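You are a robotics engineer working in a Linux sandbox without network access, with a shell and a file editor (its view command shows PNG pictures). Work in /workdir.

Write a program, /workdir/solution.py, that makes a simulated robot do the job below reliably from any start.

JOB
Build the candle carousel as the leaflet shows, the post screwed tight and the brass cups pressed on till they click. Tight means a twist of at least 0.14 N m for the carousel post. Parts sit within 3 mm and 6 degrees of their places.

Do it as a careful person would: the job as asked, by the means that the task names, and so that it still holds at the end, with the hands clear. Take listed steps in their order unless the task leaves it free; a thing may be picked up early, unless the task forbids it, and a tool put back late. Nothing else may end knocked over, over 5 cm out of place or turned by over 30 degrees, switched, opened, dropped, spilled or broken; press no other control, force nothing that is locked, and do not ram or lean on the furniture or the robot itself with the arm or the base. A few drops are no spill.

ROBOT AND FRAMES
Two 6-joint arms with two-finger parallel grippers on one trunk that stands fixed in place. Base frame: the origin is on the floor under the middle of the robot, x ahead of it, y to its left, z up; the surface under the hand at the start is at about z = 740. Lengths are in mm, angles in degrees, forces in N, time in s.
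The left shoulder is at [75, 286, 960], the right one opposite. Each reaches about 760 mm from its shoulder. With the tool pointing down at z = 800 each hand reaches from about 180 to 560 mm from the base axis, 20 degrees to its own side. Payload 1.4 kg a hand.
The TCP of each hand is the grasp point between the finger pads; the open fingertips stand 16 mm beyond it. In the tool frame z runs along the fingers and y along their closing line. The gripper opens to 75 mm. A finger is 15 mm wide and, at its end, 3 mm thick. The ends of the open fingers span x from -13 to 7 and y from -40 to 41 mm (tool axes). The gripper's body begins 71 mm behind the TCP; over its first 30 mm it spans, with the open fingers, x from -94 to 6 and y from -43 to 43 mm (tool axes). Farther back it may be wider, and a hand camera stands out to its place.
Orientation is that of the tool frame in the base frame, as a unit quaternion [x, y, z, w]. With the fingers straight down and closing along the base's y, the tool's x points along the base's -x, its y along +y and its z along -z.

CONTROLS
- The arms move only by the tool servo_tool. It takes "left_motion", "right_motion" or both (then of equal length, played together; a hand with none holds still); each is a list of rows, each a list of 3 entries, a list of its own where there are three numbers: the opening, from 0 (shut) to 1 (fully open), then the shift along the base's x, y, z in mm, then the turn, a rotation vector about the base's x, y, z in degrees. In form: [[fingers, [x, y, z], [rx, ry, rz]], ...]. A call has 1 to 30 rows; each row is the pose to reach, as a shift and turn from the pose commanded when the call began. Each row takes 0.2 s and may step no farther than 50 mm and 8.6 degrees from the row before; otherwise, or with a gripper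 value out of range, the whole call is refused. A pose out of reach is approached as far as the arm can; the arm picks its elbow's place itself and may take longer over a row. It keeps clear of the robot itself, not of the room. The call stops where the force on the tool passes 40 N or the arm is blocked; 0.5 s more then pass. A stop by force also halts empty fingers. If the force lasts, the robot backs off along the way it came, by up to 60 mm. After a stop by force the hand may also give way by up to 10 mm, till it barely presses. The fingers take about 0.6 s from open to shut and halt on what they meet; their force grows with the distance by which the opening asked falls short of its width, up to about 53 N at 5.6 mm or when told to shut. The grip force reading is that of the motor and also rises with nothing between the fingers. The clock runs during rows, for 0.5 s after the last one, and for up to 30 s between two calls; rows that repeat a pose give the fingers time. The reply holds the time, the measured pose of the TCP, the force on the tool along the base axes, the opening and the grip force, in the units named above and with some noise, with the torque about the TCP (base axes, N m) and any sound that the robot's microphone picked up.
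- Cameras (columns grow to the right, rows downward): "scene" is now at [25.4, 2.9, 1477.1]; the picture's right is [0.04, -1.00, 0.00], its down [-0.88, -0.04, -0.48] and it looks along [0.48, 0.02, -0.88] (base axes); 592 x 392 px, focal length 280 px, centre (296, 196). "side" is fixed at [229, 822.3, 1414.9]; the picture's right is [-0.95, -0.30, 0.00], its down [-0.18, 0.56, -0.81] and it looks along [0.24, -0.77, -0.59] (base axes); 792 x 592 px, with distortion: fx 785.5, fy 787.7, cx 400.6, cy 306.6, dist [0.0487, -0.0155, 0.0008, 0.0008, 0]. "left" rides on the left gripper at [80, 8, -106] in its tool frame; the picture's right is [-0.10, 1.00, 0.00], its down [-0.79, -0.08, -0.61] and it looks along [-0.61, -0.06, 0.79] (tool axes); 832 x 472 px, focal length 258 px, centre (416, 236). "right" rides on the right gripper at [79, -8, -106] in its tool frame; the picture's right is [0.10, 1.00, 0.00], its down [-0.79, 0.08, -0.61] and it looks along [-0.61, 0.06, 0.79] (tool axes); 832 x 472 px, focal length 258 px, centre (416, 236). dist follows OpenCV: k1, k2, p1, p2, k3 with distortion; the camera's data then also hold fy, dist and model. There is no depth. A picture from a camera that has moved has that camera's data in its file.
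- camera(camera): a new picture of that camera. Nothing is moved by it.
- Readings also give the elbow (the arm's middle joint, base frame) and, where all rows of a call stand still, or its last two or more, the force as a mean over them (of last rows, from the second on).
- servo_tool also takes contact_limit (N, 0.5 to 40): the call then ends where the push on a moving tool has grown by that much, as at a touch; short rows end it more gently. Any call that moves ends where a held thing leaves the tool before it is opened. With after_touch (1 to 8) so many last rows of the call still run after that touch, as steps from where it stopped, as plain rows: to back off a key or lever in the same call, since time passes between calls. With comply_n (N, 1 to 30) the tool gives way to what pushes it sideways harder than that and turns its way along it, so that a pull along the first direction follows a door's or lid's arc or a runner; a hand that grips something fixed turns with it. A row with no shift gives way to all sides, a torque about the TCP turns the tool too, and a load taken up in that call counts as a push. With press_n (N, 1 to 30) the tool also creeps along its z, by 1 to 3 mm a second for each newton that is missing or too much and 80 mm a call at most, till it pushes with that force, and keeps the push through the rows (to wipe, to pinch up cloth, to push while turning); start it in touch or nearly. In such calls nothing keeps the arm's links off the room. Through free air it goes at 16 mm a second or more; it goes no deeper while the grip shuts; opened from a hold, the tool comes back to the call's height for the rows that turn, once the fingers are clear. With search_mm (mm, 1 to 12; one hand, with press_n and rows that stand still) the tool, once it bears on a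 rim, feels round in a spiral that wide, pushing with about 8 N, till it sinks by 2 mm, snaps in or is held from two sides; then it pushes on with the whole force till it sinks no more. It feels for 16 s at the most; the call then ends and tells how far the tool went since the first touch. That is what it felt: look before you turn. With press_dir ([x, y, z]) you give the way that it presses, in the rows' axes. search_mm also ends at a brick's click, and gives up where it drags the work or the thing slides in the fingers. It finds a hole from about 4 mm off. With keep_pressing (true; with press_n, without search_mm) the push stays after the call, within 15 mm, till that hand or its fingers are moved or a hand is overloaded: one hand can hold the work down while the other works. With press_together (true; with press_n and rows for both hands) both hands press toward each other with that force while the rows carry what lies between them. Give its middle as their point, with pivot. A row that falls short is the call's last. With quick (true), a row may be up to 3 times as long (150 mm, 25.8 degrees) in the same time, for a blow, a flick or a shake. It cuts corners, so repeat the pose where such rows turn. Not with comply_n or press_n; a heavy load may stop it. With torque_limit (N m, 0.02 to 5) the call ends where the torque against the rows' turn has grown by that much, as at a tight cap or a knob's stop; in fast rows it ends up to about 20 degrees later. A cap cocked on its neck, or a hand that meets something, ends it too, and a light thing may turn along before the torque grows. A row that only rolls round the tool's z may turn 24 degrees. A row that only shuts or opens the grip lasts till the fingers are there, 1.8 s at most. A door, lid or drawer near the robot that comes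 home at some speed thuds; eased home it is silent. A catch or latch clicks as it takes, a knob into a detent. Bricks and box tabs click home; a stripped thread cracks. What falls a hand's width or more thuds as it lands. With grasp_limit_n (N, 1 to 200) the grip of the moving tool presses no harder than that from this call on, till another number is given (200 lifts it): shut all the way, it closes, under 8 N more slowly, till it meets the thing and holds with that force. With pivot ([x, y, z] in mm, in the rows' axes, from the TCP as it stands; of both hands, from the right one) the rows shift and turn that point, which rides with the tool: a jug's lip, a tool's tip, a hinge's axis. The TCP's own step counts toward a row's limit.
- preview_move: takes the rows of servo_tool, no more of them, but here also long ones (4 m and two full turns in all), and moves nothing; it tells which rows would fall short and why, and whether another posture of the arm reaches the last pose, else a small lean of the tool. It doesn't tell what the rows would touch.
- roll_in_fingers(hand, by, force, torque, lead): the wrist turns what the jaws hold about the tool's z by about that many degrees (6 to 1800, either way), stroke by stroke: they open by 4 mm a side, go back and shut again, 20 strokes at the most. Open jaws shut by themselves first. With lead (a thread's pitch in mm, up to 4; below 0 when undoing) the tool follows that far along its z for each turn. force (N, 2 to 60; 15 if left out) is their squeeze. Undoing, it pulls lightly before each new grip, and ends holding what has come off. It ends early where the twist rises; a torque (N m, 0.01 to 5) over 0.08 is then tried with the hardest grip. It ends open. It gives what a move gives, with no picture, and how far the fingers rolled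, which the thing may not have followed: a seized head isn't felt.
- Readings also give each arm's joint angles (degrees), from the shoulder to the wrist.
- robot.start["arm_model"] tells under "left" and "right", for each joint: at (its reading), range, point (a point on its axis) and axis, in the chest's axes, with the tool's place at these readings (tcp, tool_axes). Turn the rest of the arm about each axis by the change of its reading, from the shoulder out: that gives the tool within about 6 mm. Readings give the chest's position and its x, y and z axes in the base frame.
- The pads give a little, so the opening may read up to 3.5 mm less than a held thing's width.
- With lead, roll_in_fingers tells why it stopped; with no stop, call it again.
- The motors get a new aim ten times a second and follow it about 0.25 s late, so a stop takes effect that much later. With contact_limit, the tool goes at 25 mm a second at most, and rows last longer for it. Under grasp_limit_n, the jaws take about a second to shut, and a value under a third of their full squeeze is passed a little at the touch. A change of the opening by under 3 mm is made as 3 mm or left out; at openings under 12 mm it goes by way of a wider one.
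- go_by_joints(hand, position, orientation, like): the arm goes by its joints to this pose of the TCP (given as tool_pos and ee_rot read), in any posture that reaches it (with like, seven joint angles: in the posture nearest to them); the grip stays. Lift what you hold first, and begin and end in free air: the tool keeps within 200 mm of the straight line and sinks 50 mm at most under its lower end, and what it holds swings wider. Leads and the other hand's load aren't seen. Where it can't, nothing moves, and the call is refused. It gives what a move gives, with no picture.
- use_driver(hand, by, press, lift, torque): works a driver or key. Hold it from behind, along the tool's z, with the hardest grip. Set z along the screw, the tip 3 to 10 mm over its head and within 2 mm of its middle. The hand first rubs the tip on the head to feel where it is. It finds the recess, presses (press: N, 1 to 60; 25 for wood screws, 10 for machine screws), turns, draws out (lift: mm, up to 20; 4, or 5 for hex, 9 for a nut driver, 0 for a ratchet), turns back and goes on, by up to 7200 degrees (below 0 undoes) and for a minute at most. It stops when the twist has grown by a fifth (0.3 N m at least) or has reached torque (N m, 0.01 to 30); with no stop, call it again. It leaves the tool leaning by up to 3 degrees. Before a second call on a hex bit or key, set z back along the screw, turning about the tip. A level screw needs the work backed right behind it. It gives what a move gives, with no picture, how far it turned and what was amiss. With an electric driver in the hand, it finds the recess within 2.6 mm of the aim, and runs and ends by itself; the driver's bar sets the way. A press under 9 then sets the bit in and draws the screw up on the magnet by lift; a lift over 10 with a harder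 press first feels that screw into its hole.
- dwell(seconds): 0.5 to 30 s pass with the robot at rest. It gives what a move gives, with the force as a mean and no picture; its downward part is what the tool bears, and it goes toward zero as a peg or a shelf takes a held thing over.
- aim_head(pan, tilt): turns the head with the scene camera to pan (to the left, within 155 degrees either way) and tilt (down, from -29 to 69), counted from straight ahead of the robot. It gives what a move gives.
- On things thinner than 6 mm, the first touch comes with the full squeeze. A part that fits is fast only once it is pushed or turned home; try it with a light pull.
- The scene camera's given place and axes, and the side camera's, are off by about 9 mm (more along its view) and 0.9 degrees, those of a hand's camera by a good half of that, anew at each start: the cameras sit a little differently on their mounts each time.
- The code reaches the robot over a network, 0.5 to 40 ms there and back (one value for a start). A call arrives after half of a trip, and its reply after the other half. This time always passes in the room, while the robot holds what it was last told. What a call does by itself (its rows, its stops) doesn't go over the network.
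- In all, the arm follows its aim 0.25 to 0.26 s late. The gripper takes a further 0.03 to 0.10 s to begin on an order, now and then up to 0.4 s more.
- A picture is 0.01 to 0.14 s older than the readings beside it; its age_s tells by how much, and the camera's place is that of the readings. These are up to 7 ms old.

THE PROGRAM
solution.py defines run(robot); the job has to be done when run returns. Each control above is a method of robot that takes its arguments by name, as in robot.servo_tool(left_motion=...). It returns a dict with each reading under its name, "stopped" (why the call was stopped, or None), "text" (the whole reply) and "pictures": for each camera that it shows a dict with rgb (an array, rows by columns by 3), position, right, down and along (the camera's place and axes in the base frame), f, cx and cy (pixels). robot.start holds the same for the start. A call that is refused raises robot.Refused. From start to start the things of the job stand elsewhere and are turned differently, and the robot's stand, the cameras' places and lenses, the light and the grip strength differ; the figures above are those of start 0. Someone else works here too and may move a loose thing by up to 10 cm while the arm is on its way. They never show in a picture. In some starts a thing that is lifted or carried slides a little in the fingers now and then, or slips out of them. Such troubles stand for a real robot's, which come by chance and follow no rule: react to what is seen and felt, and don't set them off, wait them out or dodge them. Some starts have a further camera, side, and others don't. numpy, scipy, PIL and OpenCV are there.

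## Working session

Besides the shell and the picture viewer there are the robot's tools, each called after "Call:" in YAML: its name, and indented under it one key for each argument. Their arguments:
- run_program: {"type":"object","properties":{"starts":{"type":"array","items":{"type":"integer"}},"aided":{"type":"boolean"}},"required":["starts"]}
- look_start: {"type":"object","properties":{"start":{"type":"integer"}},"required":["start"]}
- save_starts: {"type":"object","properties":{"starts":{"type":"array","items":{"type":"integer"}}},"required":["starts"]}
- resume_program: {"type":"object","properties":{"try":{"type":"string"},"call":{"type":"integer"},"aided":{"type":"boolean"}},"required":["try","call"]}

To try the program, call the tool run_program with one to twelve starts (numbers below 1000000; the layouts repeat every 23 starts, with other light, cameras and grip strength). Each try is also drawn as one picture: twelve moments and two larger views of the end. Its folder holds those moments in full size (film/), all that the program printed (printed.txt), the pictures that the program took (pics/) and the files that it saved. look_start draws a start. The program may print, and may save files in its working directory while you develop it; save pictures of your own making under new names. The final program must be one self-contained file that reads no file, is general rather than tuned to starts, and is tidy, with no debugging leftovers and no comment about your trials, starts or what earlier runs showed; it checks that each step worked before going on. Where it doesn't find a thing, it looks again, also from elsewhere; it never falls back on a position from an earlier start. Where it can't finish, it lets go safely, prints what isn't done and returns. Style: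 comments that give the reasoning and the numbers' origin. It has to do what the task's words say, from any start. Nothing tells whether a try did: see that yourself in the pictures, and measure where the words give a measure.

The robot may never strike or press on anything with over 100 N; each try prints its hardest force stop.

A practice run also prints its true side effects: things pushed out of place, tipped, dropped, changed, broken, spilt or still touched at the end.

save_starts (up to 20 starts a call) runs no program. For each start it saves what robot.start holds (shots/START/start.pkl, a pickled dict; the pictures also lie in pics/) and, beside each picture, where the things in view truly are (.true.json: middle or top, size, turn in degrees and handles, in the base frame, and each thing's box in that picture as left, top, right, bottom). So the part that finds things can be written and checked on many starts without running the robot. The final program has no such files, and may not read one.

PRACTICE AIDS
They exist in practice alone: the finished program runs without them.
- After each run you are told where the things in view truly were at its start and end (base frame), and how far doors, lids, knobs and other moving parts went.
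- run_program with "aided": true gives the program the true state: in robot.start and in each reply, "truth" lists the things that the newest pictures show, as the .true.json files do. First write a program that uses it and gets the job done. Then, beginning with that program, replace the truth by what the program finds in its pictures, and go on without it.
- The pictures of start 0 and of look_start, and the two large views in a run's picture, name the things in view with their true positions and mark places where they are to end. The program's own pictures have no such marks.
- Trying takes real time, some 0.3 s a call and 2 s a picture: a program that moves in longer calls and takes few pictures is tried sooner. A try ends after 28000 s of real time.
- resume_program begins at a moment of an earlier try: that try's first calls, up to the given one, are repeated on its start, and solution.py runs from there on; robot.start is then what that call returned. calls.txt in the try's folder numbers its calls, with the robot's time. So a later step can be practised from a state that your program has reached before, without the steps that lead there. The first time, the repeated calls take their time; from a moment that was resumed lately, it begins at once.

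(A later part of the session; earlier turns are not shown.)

```bash
cd /workdir && cat src/a_frames.py src/b_shapes.py src/c_vision.py
```

```text
"""Builds the candle carousel in the leaflet's order: post, trees, cups, candles, hub, vanes.

The motors' readings miss the true hand by degrees, so everything rests on the hand cameras:
the arms are first calibrated on the carousel's base, every part is found by fitting its shape
to pictures, and each part is steered onto its seat with both of them in one picture.
Lengths are in mm, angles in degrees, and a pose is a 4 x 4 matrix.
"""
import copy
import itertools
from functools import cache, cached_property

import cv2
import numpy as np
from scipy import ndimage
from scipy.optimize import least_squares
from scipy.spatial import ConvexHull, cKDTree
from scipy.spatial.transform import Rotation


class Trouble(Exception):
    """One attempt at a step went wrong; the caller may look again and retry."""


# ---------------------------------------------------------------------------------------------
# Poses
# ---------------------------------------------------------------------------------------------

X, Y, Z = np.eye(3)
TABLE = 740.0


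def norm(v):
    return np.linalg.norm(v, axis=-1)


def unit(v):
    return v / np.maximum(norm(v), 1e-9)[..., None]


def wrap(angle, period=360.0):
    return (angle + period / 2) % period - period / 2


def ramp(x, zero, one):
    return np.clip((x - zero) / (one - zero), 0, 1)


def shift(v):
    pose = np.eye(4)
    pose[:3, 3] = v
    return pose


def turn(rotvec, about=(0, 0, 0)):
    pose = np.eye(4)
    pose[:3, :3] = cv2.Rodrigues(np.radians(np.asarray(rotvec, float)))[0]
    pose[:3, 3] = about - pose[:3, :3] @ about
    return pose


def twist(step, about):
    """A turn by step[3:] about a point, then a shift by step[:3]."""
    return shift(step[:3]) @ turn(step[3:], about)


def inv(pose):
    return np.linalg.inv(pose)


def apply(pose, points):
    return np.asarray(points, float) @ pose[:3, :3].T + pose[:3, 3]


def rotvec(pose):
    return Rotation.from_matrix(pose[..., :3, :3]).as_rotvec(degrees=True)


def gap(to, start, point=(0, 0, 0)):
    """The twist from one pose to another, about a point given in the body's own frame."""
    return np.r_[apply(to, point) - apply(start, point), rotvec(to @ inv(start))]


def heading(v):
    return np.degrees(np.arctan2(v[1], v[0]))


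def angle_between(a, b):
    return np.degrees(np.arctan2(norm(np.cross(a, b)), np.dot(a, b)))


def tilt(pose):
    return angle_between(pose[:3, 2], Z)


def swing(a, b):
    """The shortest rotation vector that takes direction a to direction b."""
    return unit(np.cross(a, b)) * angle_between(a, b)


def tool_pose(position, yaw=0.0, pitch=0.0, roll=0.0):
    """Fingers down, the camera looking along yaw; pitch leans the fingertips that way."""
    return (shift(position) @ turn(yaw * Z) @ turn(roll * X) @ turn(-pitch * Y)
            @ np.diag([-1.0, 1, -1, 1]))


# ---------------------------------------------------------------------------------------------
# Shapes. All sizes were measured in close pictures. A round part's origin is the middle of its
# underside, with z along its axis.
# ---------------------------------------------------------------------------------------------

def circle(radius, height, count=32, centre=(0, 0)):
    a = np.radians(np.arange(count) * 360 / count)
    return np.c_[centre[0] + radius * np.cos(a), centre[1] + radius * np.sin(a),
                 np.full(count, float(height))]


def lathe(*profile, count=32, centre=(0, 0)):
    """A convex turned piece, from (radius, height) pairs."""
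    return np.vstack([circle(r, z, count, centre) for r, z in profile])


def box(xs, ys, zs):
    return np.array(list(itertools.product(xs, ys, zs)), float)


def polar(radius, angle):
    return radius * np.array([np.cos(np.radians(angle)), np.sin(np.radians(angle))])


class Shape:
    """A union of convex pieces in one colour, perhaps with dark holes that open upwards.

    A `tip` is a thin piece in another colour: it is not looked for, but it is in the way.
    """

    def __init__(self, colour, pieces, mouths=None, tip=np.zeros((0, 3))):
        self.colour, self.pieces, self.mouths, self.tip = colour, pieces, mouths, tip
        self.corners = np.vstack(pieces)
        self.middle = (self.corners.min(0) + self.corners.max(0)) / 2
        self.above, self.within = -np.inf, np.inf  # edges count above this z and within this x

    def sunk(self, depth, within=np.inf):
        """The same shape with its foot that deep in a hole, where no camera sees it."""
        shape = copy.copy(self)
        shape.above, shape.within = self.corners[:, 2].min() + depth, within
        return shape

    @cached_property
    def planes(self):
        return [np.unique(ConvexHull(piece).equations.round(4), axis=0) for piece in self.pieces]

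    def distance(self, points):
        """From each point to the shape (a little short near corners); negative inside."""
        return np.min([(points @ p[:, :3].T + p[:, 3]).max(1) for p in self.planes], axis=0)

    def scatter(self, nearest, farthest, count):
        """Evenly spread points whose distance from the shape lies in a range."""
        points = np.random.default_rng(0).uniform(self.corners.min(0) - farthest,
                                                  self.corners.max(0) + farthest, (40000, 3))
        distance = self.distance(points)
        points = points[(distance > nearest) & (distance < farthest)]
        chosen, apart = [], np.full(len(points), np.inf)
        for _ in range(count):
            chosen.append(points[apart.argmax()])
            apart = np.minimum(apart, norm(points - chosen[-1]))
        return np.array(chosen)

    @cached_property
    def core(self):
        return self.scatter(-99, -0.8, 60)

    @cached_property
    def halo(self):
        return self.scatter(4, 8, 80)

    @cached_property
    def skin(self):
        """Points about 4 mm apart on the surface, for checking clearance."""
        area = sum(ConvexHull(piece).area for piece in self.pieces)
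        return np.vstack([self.tip, self.scatter(-1.5, 0.3, min(int(area / 16), 2500))])


class Group:
    """Shapes that move as one body: the first in its own frame, the others at poses on it."""

    def __init__(self, shape, others):
        self.middle, self.first, self.others = shape.middle, shape, others


def round_mouths(radius, height, centres, count=24):
    return (np.vstack([circle(radius, height, count, c) for c in centres]),
            np.vstack([circle(1, 0, count) for _ in centres]))


def slot_mouths(x0, x1, y, height, poses):
    t, one = np.linspace(0.15, 0.85, 5), np.ones(5)
    points = np.vstack([np.c_[x0 + (x1 - x0) * t, s * y * one, height * one] for s in (-1, 1)]
                       + [np.c_[x * one, y * (2 * t - 1), height * one] for x in (x0, x1)])
    outward = np.repeat([-Y, Y, -X, X], 5, axis=0)
    return (np.vstack([apply(pose, points) for pose in poses]),
            np.vstack([outward @ pose[:3, :3].T for pose in poses]))


def bevelled(xs, ys, zs, bevel=0.6):
    inner = [np.add(span, (bevel, -bevel)) for span in (xs, ys, zs)]
    return np.vstack([box(xs, *inner[1:]), box(inner[0], ys, inner[2]), box(*inner[:2], zs)])


def fingers(width):
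    """Both fingers in the tool frame. A station is z, near x, far x and thickness."""
    stations = [(16, 6.5, -3.9, 2.8), (12, 5.6, -7.9, 3.4), (0, 6.8, -18.2, 5.4),
                (-12, 6.8, -25.4, 7.8), (-30, 6.8, -33.3, 15.4), (-55, 6.8, -52, 25.8)]
    pieces = []
    for side in (-1, 1):
        rings = [np.array([[near, 0, z], [far, 0, z], [near, t, z], [far, min(t, 3 + t / 5), z]])
                 * [1, side, 1] + side * width / 2 * Y for z, near, far, t in stations]
        pieces += [np.vstack(rings[a:b]) for a, b in ((0, 3), (2, 4), (3, 5), (4, 6))]
    return Shape("dark", pieces)


def gripper(width):
    """All of the hand that its own camera sees: fingers, their sliders and the body."""
    slider = width / 2 + 28
    return Shape("dark", fingers(width).pieces + [box((-70, 8), (-slider, slider), (-72, -55)),
                                                  box((-94, 10), (-50, 50), (-125, -62))])


HOLES = [polar(54, 45 + 90 * k) for k in range(4)]
PINS = [polar(78, 90 * k) for k in range(4)]
BASE = Shape("brown", [lathe((98, 0), (100, 2.2), (100, 17), (97, 20), count=96)],
             round_mouths(8.4, 19, HOLES))
PIN = Shape("brass", [lathe((3.9, 0), (3.9, 4), (3.1, 6.1), count=16)])
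POST = Shape("beech", [lathe((13, 0), (14, 1), (14, 31), (9, 39)), lathe((9, 39), (7.9, 113.5)),
                       lathe((7.9, 113.5), (10.9, 120.5), (10.9, 123.5))],
             tip=lathe((6, 125), (3, 131), (3, 138), (3, 145), count=4))
TREE = Shape("green", [lathe((7, 0), (8, 1), (8, 8.5)),
                       lathe((14.3, 8.5), (14.3, 15.7), (9.3, 25.7)),
                       lathe((11.7, 25.7), (11.7, 30.6), (5.9, 38.1)),
                       lathe((8.1, 38.1), (8.1, 39.6), (0.8, 54.2))])
CUP = Shape("brass", [lathe((11.7, 0), (12.4, 0.7), (12.4, 2.6), (10.8, 9)),
                      lathe((10.8, 9), (9.6, 20.7)), lathe((9.6, 20.7), (12.7, 23.4), (12.7, 24.4))])
CANDLE = Shape("red", [lathe((6.3, 0), (7, 0.7), (7, 59.5), (2.6, 69.5))],
               tip=lathe((1, 78), count=2))
SLOTS = [turn(60 * k * Z) for k in range(6)]
HUB = Shape("red", [lathe((16, 0), (28, 5), (28, 30.3), (27.3, 31), count=64)])
SLOTTED_HUB = Shape("red", HUB.pieces, slot_mouths(14.8, 24.15, 3.15, 29.9, SLOTS))
# A vane's origin is where the tenon leaves the bar; x runs out to the blade, the tenon along -z.
VANE = Shape("birch", [
    bevelled((-5.5, 34.3), (-5, 5), (0, 12)),
    np.vstack([box((-4.5, 4.5), (-3, 3), (1, -12)), box((-3.5, 3.5), (-2, 2), (-13,))]),
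    apply(shift(6 * Z) @ turn(30 * X), np.vstack([
        box((x,), (-half, half), (-1.2, 1.2)) for x, half in ((28, 7), (85.6, 19), (94.5, 12))]))])


# ---------------------------------------------------------------------------------------------
# Pictures
# ---------------------------------------------------------------------------------------------

TABLE_RGB = np.float32([95, 122, 150])  # every picture is balanced so that the table has this


def sample(image, uv):
    uv = np.asarray(uv, np.float32)
    return cv2.remap(image, uv[..., 0], uv[..., 1], cv2.INTER_LINEAR,
                     borderMode=cv2.BORDER_REPLICATE)


class Shot:
    """A hand camera's picture, with the true pose of the camera as far as it is known."""

    def __init__(self, picture, eye):
        self.raw, self.eye = picture["rgb"], eye
        self.f = picture["f"]
        self.centre = np.array([picture["cx"], picture["cy"]]) - 0.5
        self.hidden = np.zeros(self.raw.shape[:2], np.uint8)  # 1 where the gripper is
        self.maps = {}

    @cached_property
    def gain(self):
        some = self.raw[::4, ::4].reshape(-1, 3).astype(np.float32)
        blue = some[(some[:, 2] > 1.35 * some[:, 0]) & (some[:, 2] > 1.1 * some[:, 1])
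                    & (some[:, 2] > 80)]
        return TABLE_RGB / np.median(blue, axis=0) if len(blue) > 300 else np.float32(1)

    @cached_property
    def logs(self):
        """log(R/G), log(G/B), which shade hardly changes, and the log of the brightness."""
        r, g, b = cv2.split(np.log(cv2.GaussianBlur(self.raw * self.gain, (0, 0), 0.6) + 4))
        return np.float16([r - g, g - b, np.maximum(np.maximum(r, g), b) - np.log(154)])

    def colour(self, name, uv=None):
        """How well each pixel, or each of the points uv, has a material's colour: 0 to 1."""
        if name not in self.maps:  # kept as bytes, since a survey holds two dozen pictures
            self.maps[name] = np.uint8(255 * COLOURS[name](*np.float32(self.logs)) + 0.5)
        return (self.maps[name] if uv is None else sample(self.maps[name], uv)) / np.float32(255)

    def project(self, points):
        p = (np.asarray(points, float) - self.eye[:3, 3]) @ self.eye[:3, :3]
        return p[..., :2] / np.maximum(p[..., 2:], 1.0) * self.f + self.centre

    def sees(self, uv):
        rows, columns = self.hidden.shape
        inside = (uv > 3).all(-1) & (uv[..., 0] < columns - 4) & (uv[..., 1] < rows - 4)
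        return inside & (sample(self.hidden, uv[None])[0] == 0)

    def flat(self, image, height, origin, size, cell):
        """The picture laid onto a level plane; the result's rows run along x."""
        grid = np.array([[0, cell, origin[0]], [cell, 0, origin[1]], [0, 0, height], [0, 0, 1]])
        lens = np.array([[self.f, 0, self.centre[0]], [0, self.f, self.centre[1]], [0, 0, 1]])
        to_picture = lens @ inv(self.eye)[:3] @ grid
        flat = cv2.warpPerspective(np.asarray(image, np.float32), to_picture, (size[1], size[0]),
                                   flags=cv2.INTER_LINEAR | cv2.WARP_INVERSE_MAP)
        depth = (to_picture[2, 0] * np.arange(size[1]) + to_picture[2, 2]
                 + to_picture[2, 1] * np.arange(size[0])[:, None])
        flat[depth < 20] = 0
        return flat

    def hulls(self, shape, pose):
        return [cv2.convexHull(self.project(apply(pose, piece)).astype(np.float32))[:, 0]
                for piece in shape.pieces]

    def mask(self, shape, pose, grow=0):
        mask = np.zeros(self.hidden.shape, np.uint8)
        for hull in self.hulls(shape, pose):
            cv2.fillConvexPoly(mask, np.int32(np.clip(hull, -3000, 3000) * 8), 1, shift=3)
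        return cv2.dilate(mask, np.ones((2 * grow + 1,) * 2, np.uint8)) if grow else mask


def hue(u, v):
    return np.degrees(np.arctan2(u, v))


# u = log(R/G), v = log(G/B), w = log brightness, as Shot.logs gives them. Typical (u, v), read
# off balanced pictures: table (-.25, -.21), base (.37, .28), post (.27, .40), vane (.11, .30),
# brass (.2, 1), red (1, 0), tree (-.6, .4), fingers and paper (0, 0).
COLOURS = {
    "table": lambda u, v, w: ramp(-u - v, 0.1, 0.3) * ramp(-v, 0.0, 0.1),
    "green": lambda u, v, w: ramp(np.minimum(-u, v + 0.1), 0.08, 0.25),
    "red": lambda u, v, w: ramp(u - 1.2 * np.maximum(v, 0), 0.28, 0.5),
    "brown": lambda u, v, w: (ramp(u + v, 0.1, 0.35) * ramp(hue(u, v), 36, 44)
                              * ramp(hue(u, v), 85, 72)),
    "beech": lambda u, v, w: (ramp(u + v, 0.3, 0.48) * ramp(hue(u, v), 45, 39)
                              * ramp(hue(u, v), 20, 27) * ramp(v, 0.85, 0.65)),
    "birch": lambda u, v, w: (ramp(u + v, 0.12, 0.24) * ramp(hue(u, v), 38, 30)
                              * ramp(hue(u, v), -10, 5) * ramp(v, 0.7, 0.55)),
    "brass": lambda u, v, w: ramp(v - 0.8 * np.abs(u) + 0.18 * ramp(w, -0.5, -0.7), 0.25, 0.45),
    "dark": lambda u, v, w: ramp(w, -0.35, -0.7) * ramp(np.hypot(u, v), 0.26, 0.14),
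    "metal": lambda u, v, w: ramp(w, -0.7, -0.35) * ramp(np.hypot(u, v), 0.26, 0.14),
    "shade": lambda u, v, w: ramp(w, 0.5, -3.0),
    # When edges are sought, some other colours count half: a tree is nearly black in the hand's
    # shadow, and the hub's glow reddens a vane.
    "green edge": lambda u, v, w: np.maximum(COLOURS["green"](u, v, w), ramp(w, -1.0, -1.7) / 2),
    "birch edge": lambda u, v, w: (COLOURS["birch"](u, v, w) + ramp(u + v, 0.12, 0.24)
                                   * ramp(hue(u, v), 68, 58) * ramp(hue(u, v), -10, 5)) / 2,
}
SHADE_CONTRAST = 5.6  # makes a hole of half the brightness count as a full change of colour


def silhouette(shot, shape, pose, spacing=2.5):
    """Points on the outline of a union of convex pieces, and its outward normals there."""
    rings = []
    for piece in shape.pieces:
        uv = shot.project(apply(pose, piece))
        order = cv2.convexHull(uv.astype(np.float32), returnPoints=False)[:, 0]
        corners = uv[order]
        sides = np.roll(corners, -1, axis=0) - corners
        rings.append((piece[order], corners, unit(sides[:, ::-1] * [1, -1]), norm(sides)))
    points, normals = [], []
    for own, (piece, corners, outward, lengths) in enumerate(rings):
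        ends = np.r_[0, np.cumsum(lengths)]
        along = np.arange(0.3, ends[-1], max(spacing, ends[-1] / 200))
        k = np.searchsorted(ends, along) - 1
        share = ((along - ends[k]) / lengths[k])[:, None]
        on = piece[k] * (1 - share) + np.roll(piece, -1, axis=0)[k] * share
        beside = shot.project(apply(pose, on)) + 0.8 * outward[k]
        free = np.ones(len(k), bool)
        for other, (_, corners2, outward2, _) in enumerate(rings):
            if other != own:
                free &= (beside @ outward2.T - (corners2 * outward2).sum(1)).max(1) > 0
        points.append(on[free])
        normals.append(outward[k][free])
    return np.vstack(points), np.vstack(normals)


def mouth_edges(shot, shape, pose):
    """Points round the mouths of holes that face the camera, with normals out of the hole."""
    points, outward = shape.mouths
    world = apply(pose, points)
    facing = unit(shot.eye[:3, 3] - world) @ pose[:3, 2] > 0.25
    along = shot.project(apply(pose, points + 0.1 * np.cross(Z, outward))) - shot.project(world)
    return points[facing], unit(along[:, ::-1] * [-1, 1])[facing]


def seek(shot, uv, normals, colour, reach):
    """Along each normal, the place where a colour ends: offsets in pixels, and weights.

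    The colour map only picks the edge. Its exact place is where the picture itself changes
    fastest, which does not depend on thresholds.
    """
    steps = np.arange(-reach - 3, reach + 3.1, 0.5)
    lines = uv[:, None] + steps[:, None] * normals[:, None]
    beside = 0.8 * normals[:, None, ::-1] * [1, -1]
    strips = [lines - beside, lines, lines + beside]
    rgb = np.mean([sample(shot.raw, strip) for strip in strips], axis=0) * shot.gain
    amount = np.mean([shot.colour(colour, strip) for strip in strips], axis=0)
    amount *= SHADE_CONTRAST if colour == "shade" else 1
    change = norm(ndimage.gaussian_filter1d(rgb, 1.3, axis=1, order=1)) * 2
    fall = ndimage.correlate1d(amount, np.array([1, 1, 1, 1, .5, 0, -.5, -1, -1, -1, -1]) / 4.5,
                               axis=1)
    peak = (change >= np.roll(change, 1, 1)) & (change > np.roll(change, -1, 1))
    merit = (np.clip(fall, 0, 1) * change / (change + 12) * peak * (np.abs(steps) <= reach)
             * np.exp(-0.5 * (steps / reach) ** 2))
    k, rows = np.clip(merit.argmax(1), 1, len(steps) - 2), np.arange(len(uv))
    before, at, after = change[rows, k - 1], change[rows, k], change[rows, k + 1]
    offset = steps[k] + 0.25 * (before - after) / np.minimum(before - 2 * at + after, -1e-6)
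    weight = ramp(fall[rows, k], 0.1, 0.4) * ramp(at, 2.5, 10) * (merit[rows, k] > 0)
    return np.where(weight > 0, offset, 0), weight


def find_edges(shot, shape, pose, reach, covered=None):
    """A shape's edges in a picture: (points on the shape, normals, pixels found, weights)."""
    if isinstance(shape, Group):
        covered = np.zeros(shot.hidden.shape, np.uint8) if covered is None else covered.copy()
        found = []
        for member, at in sorted(shape.others, key=lambda other: norm(
                apply(pose @ other[1], other[0].middle) - shot.eye[:3, 3])):
            points, *rest = find_edges(shot, member, pose @ at, reach, covered)
            found.append((apply(at, points), *rest))
            covered |= shot.mask(member, pose @ at, 1)
        found.append(find_edges(shot, shape.first, pose, reach, covered))
        return [np.concatenate(column) for column in zip(*found)]
    edge = shape.colour + " edge"
    sets = [(*silhouette(shot, shape, pose), edge if edge in COLOURS else shape.colour)]
    if shape.mouths is not None:
        sets.append((*mouth_edges(shot, shape, pose), "shade"))
    found = [(np.zeros((0, 3)), np.zeros((0, 2)), np.zeros((0, 2)), np.zeros(0))]
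    for points, normals, colour in sets:
        if not len(points):
            continue
        uv = shot.project(apply(pose, points))
        seen = shot.sees(uv) & (points[:, 2] > shape.above) & (points[:, 0] < shape.within)
        if covered is not None:
            seen &= sample(covered, uv[None])[0] == 0
        if seen.any():
            offset, weight = seek(shot, uv[seen], normals[seen], colour, reach)
            found.append((points[seen], normals[seen],
                          uv[seen] + offset[:, None] * normals[seen], weight))
    return [np.concatenate(column) for column in zip(*found)]


def edge_equations(shot, pose, edges, about):
    """How far the edges miss (pixels), and how a twist of the shape about a point changes it."""
    points, normals, pixels, _ = edges
    world = apply(pose, points)
    p = (world - shot.eye[:3, 3]) @ shot.eye[:3, :3]
    slope = np.c_[normals, -(normals * p[:, :2]).sum(1) / p[:, 2]] * shot.f / p[:, 2:]
    slope = slope @ shot.eye[:3, :3].T
    miss = ((shot.project(world) - pixels) * normals).sum(1)
    return miss, np.c_[slope, np.radians(np.cross(world - about, slope))]


EDGE_NOISE = 0.7  # pixels; twice the scatter of one point, since neighbours err alike


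class Fit:
    """A shape's pose in one or more pictures, found by pulling its edges onto theirs.

    `spread` tells how far the pose may be from `prior` (one sigma: three shifts of the shape's
    middle and three turns, along `axes`). `share` is the part of the edges in view that lie
    where they should, which tells whether the thing is there at all.
    """

    def __init__(self, shots, shape, prior, spread, reaches=(8, 5, 3, 2, 2), start=None,
                 axes=np.eye(3), covered=None):
        stiffness = np.kron(np.eye(2), axes[:3, :3]) / np.asarray(spread, float)
        stiffness = stiffness @ stiffness.T
        covered = covered or [None] * len(shots)
        pose = prior if start is None else start
        for reach in reaches:
            self.edges = [find_edges(s, shape, pose, reach, c) for s, c in zip(shots, covered)]
            strength = np.concatenate([e[3] for e in self.edges])
            for width in (reach / 2, reach / 3, reach / 4):
                about = apply(pose, shape.middle)
                miss, slope = map(np.concatenate, zip(*(
                    edge_equations(s, pose, e, about) for s, e in zip(shots, self.edges))))
                weight = strength / (1 + (miss / width) ** 2) ** 2 / EDGE_NOISE ** 2
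                self.information = slope.T * weight @ slope
                step = np.linalg.solve(
                    self.information + stiffness,
                    stiffness @ gap(prior, pose, shape.middle) - slope.T @ (weight * miss))
                pose = twist(step, about) @ pose
        self.pose = pose
        self.count = len(miss)
        self.share = ((np.abs(miss) < 1.1) & (strength > 0.2)).sum() / max(len(miss), 20)
        self.doubt = np.sqrt(np.diag(inv(self.information + stiffness)))


def best_turn(shots, shape, pose, period):
    """The pose turned about its own axis so that its holes lie on the darkest places."""
    points, outward = shape.mouths

    def darkness(turned):
        total = 0.0
        for shot in shots:
            inner, outer = (shot.project(apply(turned, points + k * outward)) for k in (-2.5, 3))
            contrast = np.diff(shot.colour("shade", np.array([outer, inner])), axis=0)[0]
            total += np.clip(SHADE_CONTRAST * contrast, -1, 1) @ (shot.sees(inner) & shot.sees(outer))
        return total

    return max((pose @ turn(a * Z) for a in np.arange(-period / 2, period / 2, 2)), key=darkness)
```

```bash
cd /workdir && cat src/d_arm.py src/e_calibrate.py
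```

```text
# ---------------------------------------------------------------------------------------------
# Arms. Link lengths and joint ranges are those of robot.start["arm_model"]; a posture is the
# six joints that move. `side` is 1 for the left arm and -1 for the right.
# ---------------------------------------------------------------------------------------------

LINKS = np.array([[60, 0, 960], [20, 0, 0], [0, 0, 264.05], [245.05, 0, 60], [74, 0, 0],
                  [0, 0, 0]])
WRIST = np.array([-44.05, 0, -166.3])  # where the last two axes cross, in the tool frame
FLANGE = shift([166.3, 0, -44.05]) @ turn(90 * Y)
# The elbow is straight at 13.8. Under about 31 the hand drifts by centimetres that the readings
# don't show, so it is kept above that.
LOWEST = np.array([-148, -88, 32, -88, 2, -118.0])
HIGHEST = np.array([173, 118, 175, 88, 178, 118.0])
STIFFNESS = np.array([1.4, 1.4, 1.4, 0.175, 0.175, 0.175])  # N m per degree, from pushing
# Front edge (x) and top (z) of the slab that bears the arms, and the 10 mm the robot keeps from it.
PLATFORM = np.array([170.0, 900.0])


def joint_axes(side):
    return np.array([-side * Z, Y, Y, Y, side * Z, -side * X])


@cache
def joint_terms(side):
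    """A joint's pose on the link before it is terms[0] + sin * terms[1] + (1 - cos) * terms[2]."""
    cross = np.pad(np.cross(np.eye(3), joint_axes(side)[:, None]), ((0, 0), (0, 1), (0, 1)))
    return np.array([shift(link) for link in LINKS]), cross, cross @ cross


def link_poses(side, postures):
    """The poses of the six links and of the tool, for one posture or an array of them."""
    angles = np.radians(np.subtract(postures, [0, 0, 90, 0, 90, 0]))[..., None, None]
    terms = joint_terms(side)
    steps = terms[0] + np.sin(angles) * terms[1] + (1 - np.cos(angles)) * terms[2]
    poses = list(itertools.accumulate([shift(300 * side * Y), *np.moveaxis(steps, -3, 0), FLANGE],
                                      np.matmul))
    return np.stack(poses[1:], axis=-3)


def forward(side, postures):
    return link_poses(side, postures)[..., 6, :, :]


def joint_room(postures):
    return np.minimum(postures - LOWEST, HIGHEST - postures).min(-1)


def inverse(side, poses):
    """The elbow-up posture for each tool pose, and the degrees left to the nearest joint stop."""
    upper, lower = LINKS[2, 2], norm(LINKS[3])
    bend = np.arctan2(LINKS[3, 2], LINKS[3, 0])
    wrist = poses[..., :3, :3] @ WRIST + poses[..., :3, 3] - LINKS[0] - 300 * side * Y
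    bearing = np.arctan2(wrist[..., 1], wrist[..., 0])
    cos, sin = np.cos(bearing), np.sin(bearing)
    ahead = cos[..., None] * poses[..., 0, :3] + sin[..., None] * poses[..., 1, :3]
    across = cos[..., None] * poses[..., 1, :3] - sin[..., None] * poses[..., 0, :3]
    dip = np.arctan2(-poses[..., 2, 2], ahead[..., 2])
    out = norm(wrist[..., :2]) - LINKS[1, 0] - LINKS[4, 0] * np.cos(dip)
    up = wrist[..., 2] + LINKS[4, 0] * np.sin(dip)
    elbow = np.arccos(np.clip((out**2 + up**2 - upper**2 - lower**2) / (2 * upper * lower), -1, 1))
    shoulder = np.arctan2(out, up) - np.arctan2(lower * np.sin(elbow), upper + lower * np.cos(elbow))
    postures = np.degrees(np.stack([
        -side * bearing, shoulder, elbow + bend, dip - shoulder - elbow - bend + np.pi / 2,
        np.pi / 2 + side * np.arcsin(np.clip(across[..., 2], -1, 1)),
        -side * np.arctan2(across[..., 0], across[..., 1])], axis=-1))
    return postures, joint_room(postures)


def bent(posture):
    """Draws a stretched arm in by a few mm, so that its elbow stays safe when it sags."""
    return posture + max(LOWEST[2] + 7 - posture[2], 0) * np.array([0, -0.5, 1, -0.5, 0, 0])


def gravity_torques(side, postures):
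    """N m on each joint, from rough masses (kg) at the middles of the links and in the hand."""
    links = link_poses(side, postures)
    at = links[..., :6, :2, 3]
    centres = np.concatenate([(at[..., 1:4, :] + at[..., 2:5, :]) / 2, np.array(
        [[-44, 0, -146, 1], [-36, 0, -91, 1]]) @ links[..., 6, :2, :].swapaxes(-1, -2)], axis=-2)
    borne = np.triu(np.ones((6, 5)), -1) * [1.4, 1.0, 0.45, 0.4, 0.75]  # by each joint
    levers = 9.81e-3 * (borne @ centres - borne.sum(1)[:, None] * at)
    axes = (links[..., :6, :2, :3] * joint_axes(side)[:, None]).sum(-1)
    return axes[..., 1] * levers[..., 0] - axes[..., 0] * levers[..., 1]


def densify(postures, step):
    return np.vstack([np.linspace(a, b, int(np.abs(b - a).max() / step) + 2)[:-1]
                      for a, b in zip(postures, postures[1:])] + [postures[-1]])


def straight(start, goal, point=(0, 0, 0)):
    """Poses along the way on which a point of the tool goes straight; the start is left out."""
    step = gap(goal, start, point)
    count = int(max(norm(step[:3]) / 10, norm(step[3:]) / 4)) + 1
    return np.array([twist(step * k / count, apply(start, point)) @ start
                     for k in range(1, count + 1)])


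def camera_pose(picture):
    pose = shift(picture["position"])
    u, _, v = np.linalg.svd(np.c_[picture["right"], picture["down"], picture["along"]])
    pose[:3, :3] = u @ v
    return pose


class Arm:
    """One arm. Poses are true poses unless they are called readings or aims; postures are
    always as the motors count them."""

    # What separates the readings from the truth: six joint offsets, each joint's sag in degrees
    # per N m, and a twist of the arm's foot. Means and sigmas, from calibrating a dozen arms.
    TYPICAL = np.array([0, 0.5, -0.5, 0, 0, 0, 0, 0.03, 0.03, 0.4, 0.6, 0, 0, 0, 0, 0, -1.2, 0])
    DOUBT = np.array([0.6, 1, 1, 2.5, 2.5, 2.5, 0.01, 0.03, 0.05, 0.25, 0.3, 0.01,
                      12, 6, 6, 0.3, 0.4, 0.01])

    def __init__(self, robot, name):
        self.robot, self.name = robot, name
        self.side = 1 if name == "left" else -1
        self.shoulder = LINKS[0] + 300 * self.side * Y
        self.errors = self.TYPICAL
        self.opening = 75.0
        self.load, self.load_width = None, 0.0  # the part in the fingers
        self.snaps = 0
        self.adrift = False  # after a stop, the pose that is now commanded is only roughly known
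        self.note(robot.start)
        self.aim = self.reading
        self.given_mount = inv(self.reading) @ camera_pose(robot.start["pictures"][name])
        self.mount, self.mounts = self.given_mount, []

    def note(self, reply):
        self.reply = reply
        self.reading = shift(reply[self.name + "_tool_pos"])
        self.reading[:3, :3] = Rotation.from_quat(reply[self.name + "_ee_rot"]).as_matrix()
        self.width = reply[self.name + "_gripper_width"]
        self.force = np.array(reply[self.name + "_contact_force"])
        self.snaps += any(line.startswith("heard") and ("snap" in line or "click" in line)
                          for line in reply["text"].split("\n"))

    def joint_errors(self, postures):
        return self.errors[:6] + self.errors[6:12] * gravity_torques(self.side, postures)

    def links(self, postures):
        return (twist(self.errors[12:], self.shoulder)
                @ link_poses(self.side, postures + self.joint_errors(postures)))

    def tool(self, postures):
        return self.links(postures)[..., 6, :, :]

    def true(self, readings):
        return self.tool(inverse(self.side, readings)[0])

    def solve(self, poses):
        """Postures for tool poses, and the degrees that each leaves to the nearest joint stop."""
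        joints = inverse(self.side, inv(twist(self.errors[12:], self.shoulder)) @ poses)[0]
        postures = joints - self.joint_errors(joints - self.errors[:6])
        return postures, joint_room(postures)

    @property
    def pose(self):
        return self.true(self.reading)

    @property
    def posture(self):
        return inverse(self.side, self.reading)[0]

    @property
    def lead(self):
        """How far each joint's aim is ahead of it."""
        return inverse(self.side, self.aim)[0] - self.posture

    def look(self):
        picture = self.robot.camera(camera=self.name)["pictures"][self.name]
        if len(self.mounts) < 7:  # one rounded reading is 0.4 mm off, the median of seven isn't
            self.mounts.append(gap(inv(self.reading) @ camera_pose(picture), self.given_mount))
        self.reading = camera_pose(picture) @ inv(self.given_mount)
        shot = Shot(picture, np.eye(4))
        shot.arm, shot.reading, shot.width = self, self.reading, self.width
        return self.place(shot)

    def place(self, shot):
        """Gives one of this arm's pictures its pose and its blind area, by the calibration."""
        shot.tool = self.true(shot.reading)
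        shot.eye = shot.tool @ self.mount
        shot.hidden = shot.mask(gripper(shot.width), shot.tool, 2)
        return shot

    def send(self, aims, **options):
        """Commands rows of poses as the motors read them; returns why it stopped, if it did."""
        for first in range(0, len(aims), 30):
            batch = aims[first:first + 30]
            rows = [[self.opening / 75, *gap(aim, self.aim).reshape(2, 3).tolist()]
                    for aim in batch]
            self.note(self.robot.servo_tool(**{self.name + "_motion": rows}, **options))
            short = "out of reach" in self.reply["text"]
            stopped = self.reply["stopped"] or "out of reach" * short
            self.aim, self.adrift = (self.reading, True) if stopped else (batch[-1], self.adrift)
            if self.load and self.width < max(self.load_width - 7, self.load_width / 3):
                lost, self.load = self.load, None
                raise Trouble(f"a {lost.kind.name} slipped out of the {self.name} hand")
            if stopped:
                return stopped
        return None

    def rest(self, always=False):
        """To be called in free air, where the commanded pose is close to the reading."""
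        if self.adrift or always:
            self.aim, self.adrift = self.reading, False

    def follow(self, postures, pace=1.0, **options):
        """Goes through postures at that share of the top speed, easing in and out so that the
        soft joints don't swing on."""
        postures = np.clip(postures, LOWEST + [0.5, 0.5, -5, 0.5, 0.5, 0.5], HIGHEST - 0.5)
        fine = densify(np.vstack([inverse(self.side, self.aim)[0], postures]), 0.5)
        poses = forward(self.side, fine)
        length = np.r_[0, np.cumsum(np.maximum.reduce([
            norm(np.diff(poses[:, :3, 3], axis=0)) / 42,
            norm(rotvec(poses[1:] @ inv(poses[:-1]))) / 8,
            np.abs(np.diff(fine, axis=0))[:, :4].max(1) / 6]))]
        for count in itertools.count(1):
            k = np.arange(1, count + 1)
            done = np.cumsum(np.minimum.reduce([np.full(count, pace), 0.35 * k, 0.2 * k[::-1]]))
            if done[-1] >= length[-1]:
                break
        return self.send(forward(self.side, np.column_stack([
            np.interp(done / done[-1] * length[-1], length, joint) for joint in fine.T])), **options)

    def move(self, goal, pace=0.4, **options):
        """Straight to a pose. The lead that the joints have now makes up for their sag."""
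        return self.follow(self.solve(straight(self.pose, goal))[0] + self.lead, pace, **options)

    def lean(self, *offsets, rows=3, **options):
        """Shifts the aim through offsets from where it is now. In free air the hand follows to
        within a mm or two; against something fixed the arm is a spring of about 0.7 N/mm."""
        corners = np.vstack([np.zeros(3), *offsets]) @ self.pose[:3, :3] @ self.reading[:3, :3].T
        return self.send([shift(step) @ self.aim for a, b in zip(corners, corners[1:])
                          for step in np.linspace(a, b, rows + 1)[1:]], **options)

    def settle(self, goal, within, tries=3):
        """Moves the aim by what is missing till the hand is there."""
        for _ in range(tries):
            miss = goal[:3, 3] - self.pose[:3, 3]
            if (np.abs(miss) < within).all() or self.lean(np.clip(0.8 * miss, -5, 5), rows=2):
                return

    def spring(self, force, point, postures):
        """The leads with which the joints make a force at a point, and no other."""
        links = self.links(postures)[..., :6, :3, :]
        axes = (links[..., :3] * joint_axes(self.side)[:, None]).sum(-1)
        return np.cross(axes, point - links[..., 3]) @ force / 1000 / STIFFNESS

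    def relax(self, lead):
        """Stops pushing: `lead` is what it was in free air."""
        self.follow([self.posture + lead], 0.3)

    def grip(self, opening, force=200):
        self.opening = opening
        if opening:
            self.load = None
        self.send([self.aim] * 2, grasp_limit_n=force)


# ---------------------------------------------------------------------------------------------
# Calibration
# ---------------------------------------------------------------------------------------------

# The part of the table that the arms can reach, as a grid.
CORNER, CELL, GRID = np.array([120.0, -680.0]), 4.0, (180, 360)
RIM = Shape("brown", BASE.pieces)


def find_mount(arm, shots):
    """Where the camera truly sits on the hand, from how the open fingers show in it."""
    old = arm.given_mount
    arm.given_mount = twist(np.median(arm.mounts, axis=0), old[:3, 3]) @ old
    for shot in shots:
        shot.reading = shot.reading @ old @ inv(arm.given_mount)
    views = [Shot({"rgb": s.raw, "f": s.f, "cx": s.centre[0] + 0.5, "cy": s.centre[1] + 0.5},
                  arm.given_mount) for s in shots[:4]]
    for view in views:
        view.hidden[int(view.centre[1] + 0.21 * view.f):] = 1  # the sliders begin here
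    # The stated mount may be a centimetre off, so the fit is begun from several sides.
    fit = max((Fit(views, fingers(shots[0].width), np.eye(4), [4, 4, 5, 0.35, 0.35, 0.35],
                   (14, 10, 7, 5, 4, 3, 2), shift(start))
               for start in [np.zeros(3), *box((0,), (-7, 7), (-7, 7))]), key=lambda fit: fit.share)
    if fit.share < 0.4:
        raise Trouble(f"the {arm.name} camera does not show the fingers")
    arm.mount = inv(fit.pose) @ arm.given_mount


def spot_base(shots):
    """The base anywhere on the table: the one brown disc that is 200 mm wide."""
    seen = sum(s.flat(1 - s.hidden, TABLE + 15, CORNER, GRID, CELL) for s in shots)
    brown = sum(s.flat((s.colour("brown") - s.colour("table")) * (1 - s.hidden), TABLE + 15,
                       CORNER, GRID, CELL) for s in shots) / (seen + 0.01)
    radius = np.hypot(*np.mgrid[-30:31, -30:31]) * CELL
    disc = np.float32(radius < 95) - ((radius > 105) & (radius < 120))
    score = cv2.filter2D(brown, -1, disc, borderType=cv2.BORDER_CONSTANT)
    return shift([*(CORNER + CELL * np.array(np.unravel_index(score.argmax(), GRID))), TABLE])


def fit_base(shot, guess, spread, reaches):
    """The base in one picture, whichever way it is turned; None if it isn't clearly there."""
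    rim = Fit([shot], RIM, guess, spread, reaches)
    if rim.share < 0.3:
        return None
    fit = Fit([shot], BASE, best_turn([shot], BASE, rim.pose, 90), [10, 10, 10, 3, 3, 5],
              (4, 3, 2, 2))
    return fit if fit.share > 0.55 and fit.count > 110 else None


def calibrate(arms, shots):
    """Finds the joint errors that make all pictures agree on one base, lying on the table."""
    sightings = [(s, fit_base(s, spot_base([s]), [20, 20, 20, 3, 3, 0.1], (16, 11, 7, 5, 3)))
                 for s in shots]
    sightings = [(s, fit) for s, fit in sightings if fit]
    if not sightings:
        raise Trouble("the base is not in sight")
    middle = np.median([fit.pose[:2, 3] for _, fit in sightings], axis=0)
    turns = np.radians([4 * heading(fit.pose[:, 0]) for _, fit in sightings])
    base = shift([*middle, TABLE]) @ turn(np.angle(np.exp(1j * turns).sum(), deg=True) / 4 * Z)
    for _ in range(2):
        base = adjust_arms(arms, sightings, base)
        sightings = [(s, fit_base(s.arm.place(s), base, [5, 5, 5, 1, 1, 0.1], (6, 4, 3)))
                     for s in shots]
        sightings = [(s, fit) for s, fit in sightings if fit]
    for arm in arms:
        if sum(s.arm is arm and norm(fit.pose[:3, 3] - base[:3, 3]) < 6
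               for s, fit in sightings) < 4:
            raise Trouble(f"too few pictures of the {arm.name} hand agree on the base")
    return base


def adjust_arms(arms, sightings, base):
    """One least-squares round over both arms' errors and the base's place and turn."""
    groups = []
    for arm in arms:
        own = [(s, fit) for s, fit in sightings if s.arm is arm]
        if own:
            # The holes repeat every 90 degrees. Backlash adds about 0.6 mm and 0.15 degrees
            # to what a picture leaves open.
            seen = [inv(s.tool) @ fit.pose @ turn(90 * Z * round(
                heading((inv(fit.pose) @ base)[:, 0]) / 90)) for s, fit in own]
            scales = [np.linalg.cholesky(inv(inv(fit.information + 1e-3 * np.eye(6))
                                             + np.diag([0.6**2] * 3 + [0.15**2] * 3))).T
                      for _, fit in own]
            groups.append((arm, np.array([s.reading for s, _ in own]), np.array(seen),
                           np.array(scales)))

    def moved(x):
        return twist([x[0], x[1], 0, 0, 0, x[2]], base[:3, 3]) @ base

    def misses(x):
        target, result = moved(x), []
        for (arm, readings, seen, scales), scaled in zip(groups, np.split(x[3:], len(groups))):
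            arm.errors = Arm.TYPICAL + scaled * Arm.DOUBT
            found = arm.true(readings) @ seen
            miss = np.c_[(found - target)[:, :3] @ [*BASE.middle, 1], rotvec(found @ inv(target))]
            # In the middle of the workspace the fingertips are within a few mm of their reading.
            middle = tool_pose([400, 150 * arm.side, 800])
            result += [np.einsum("nij,nj->ni", scales, miss).ravel(), scaled,
                       gap(arm.true(middle), middle)[:3] / 3]
        return np.concatenate(result)

    x = np.zeros(3 + len(Arm.DOUBT) * len(groups))
    for loss in ("soft_l1", "cauchy"):
        x = least_squares(misses, x, loss=loss, f_scale=2.5, max_nfev=20).x
    misses(x)
    return moved(x)
```

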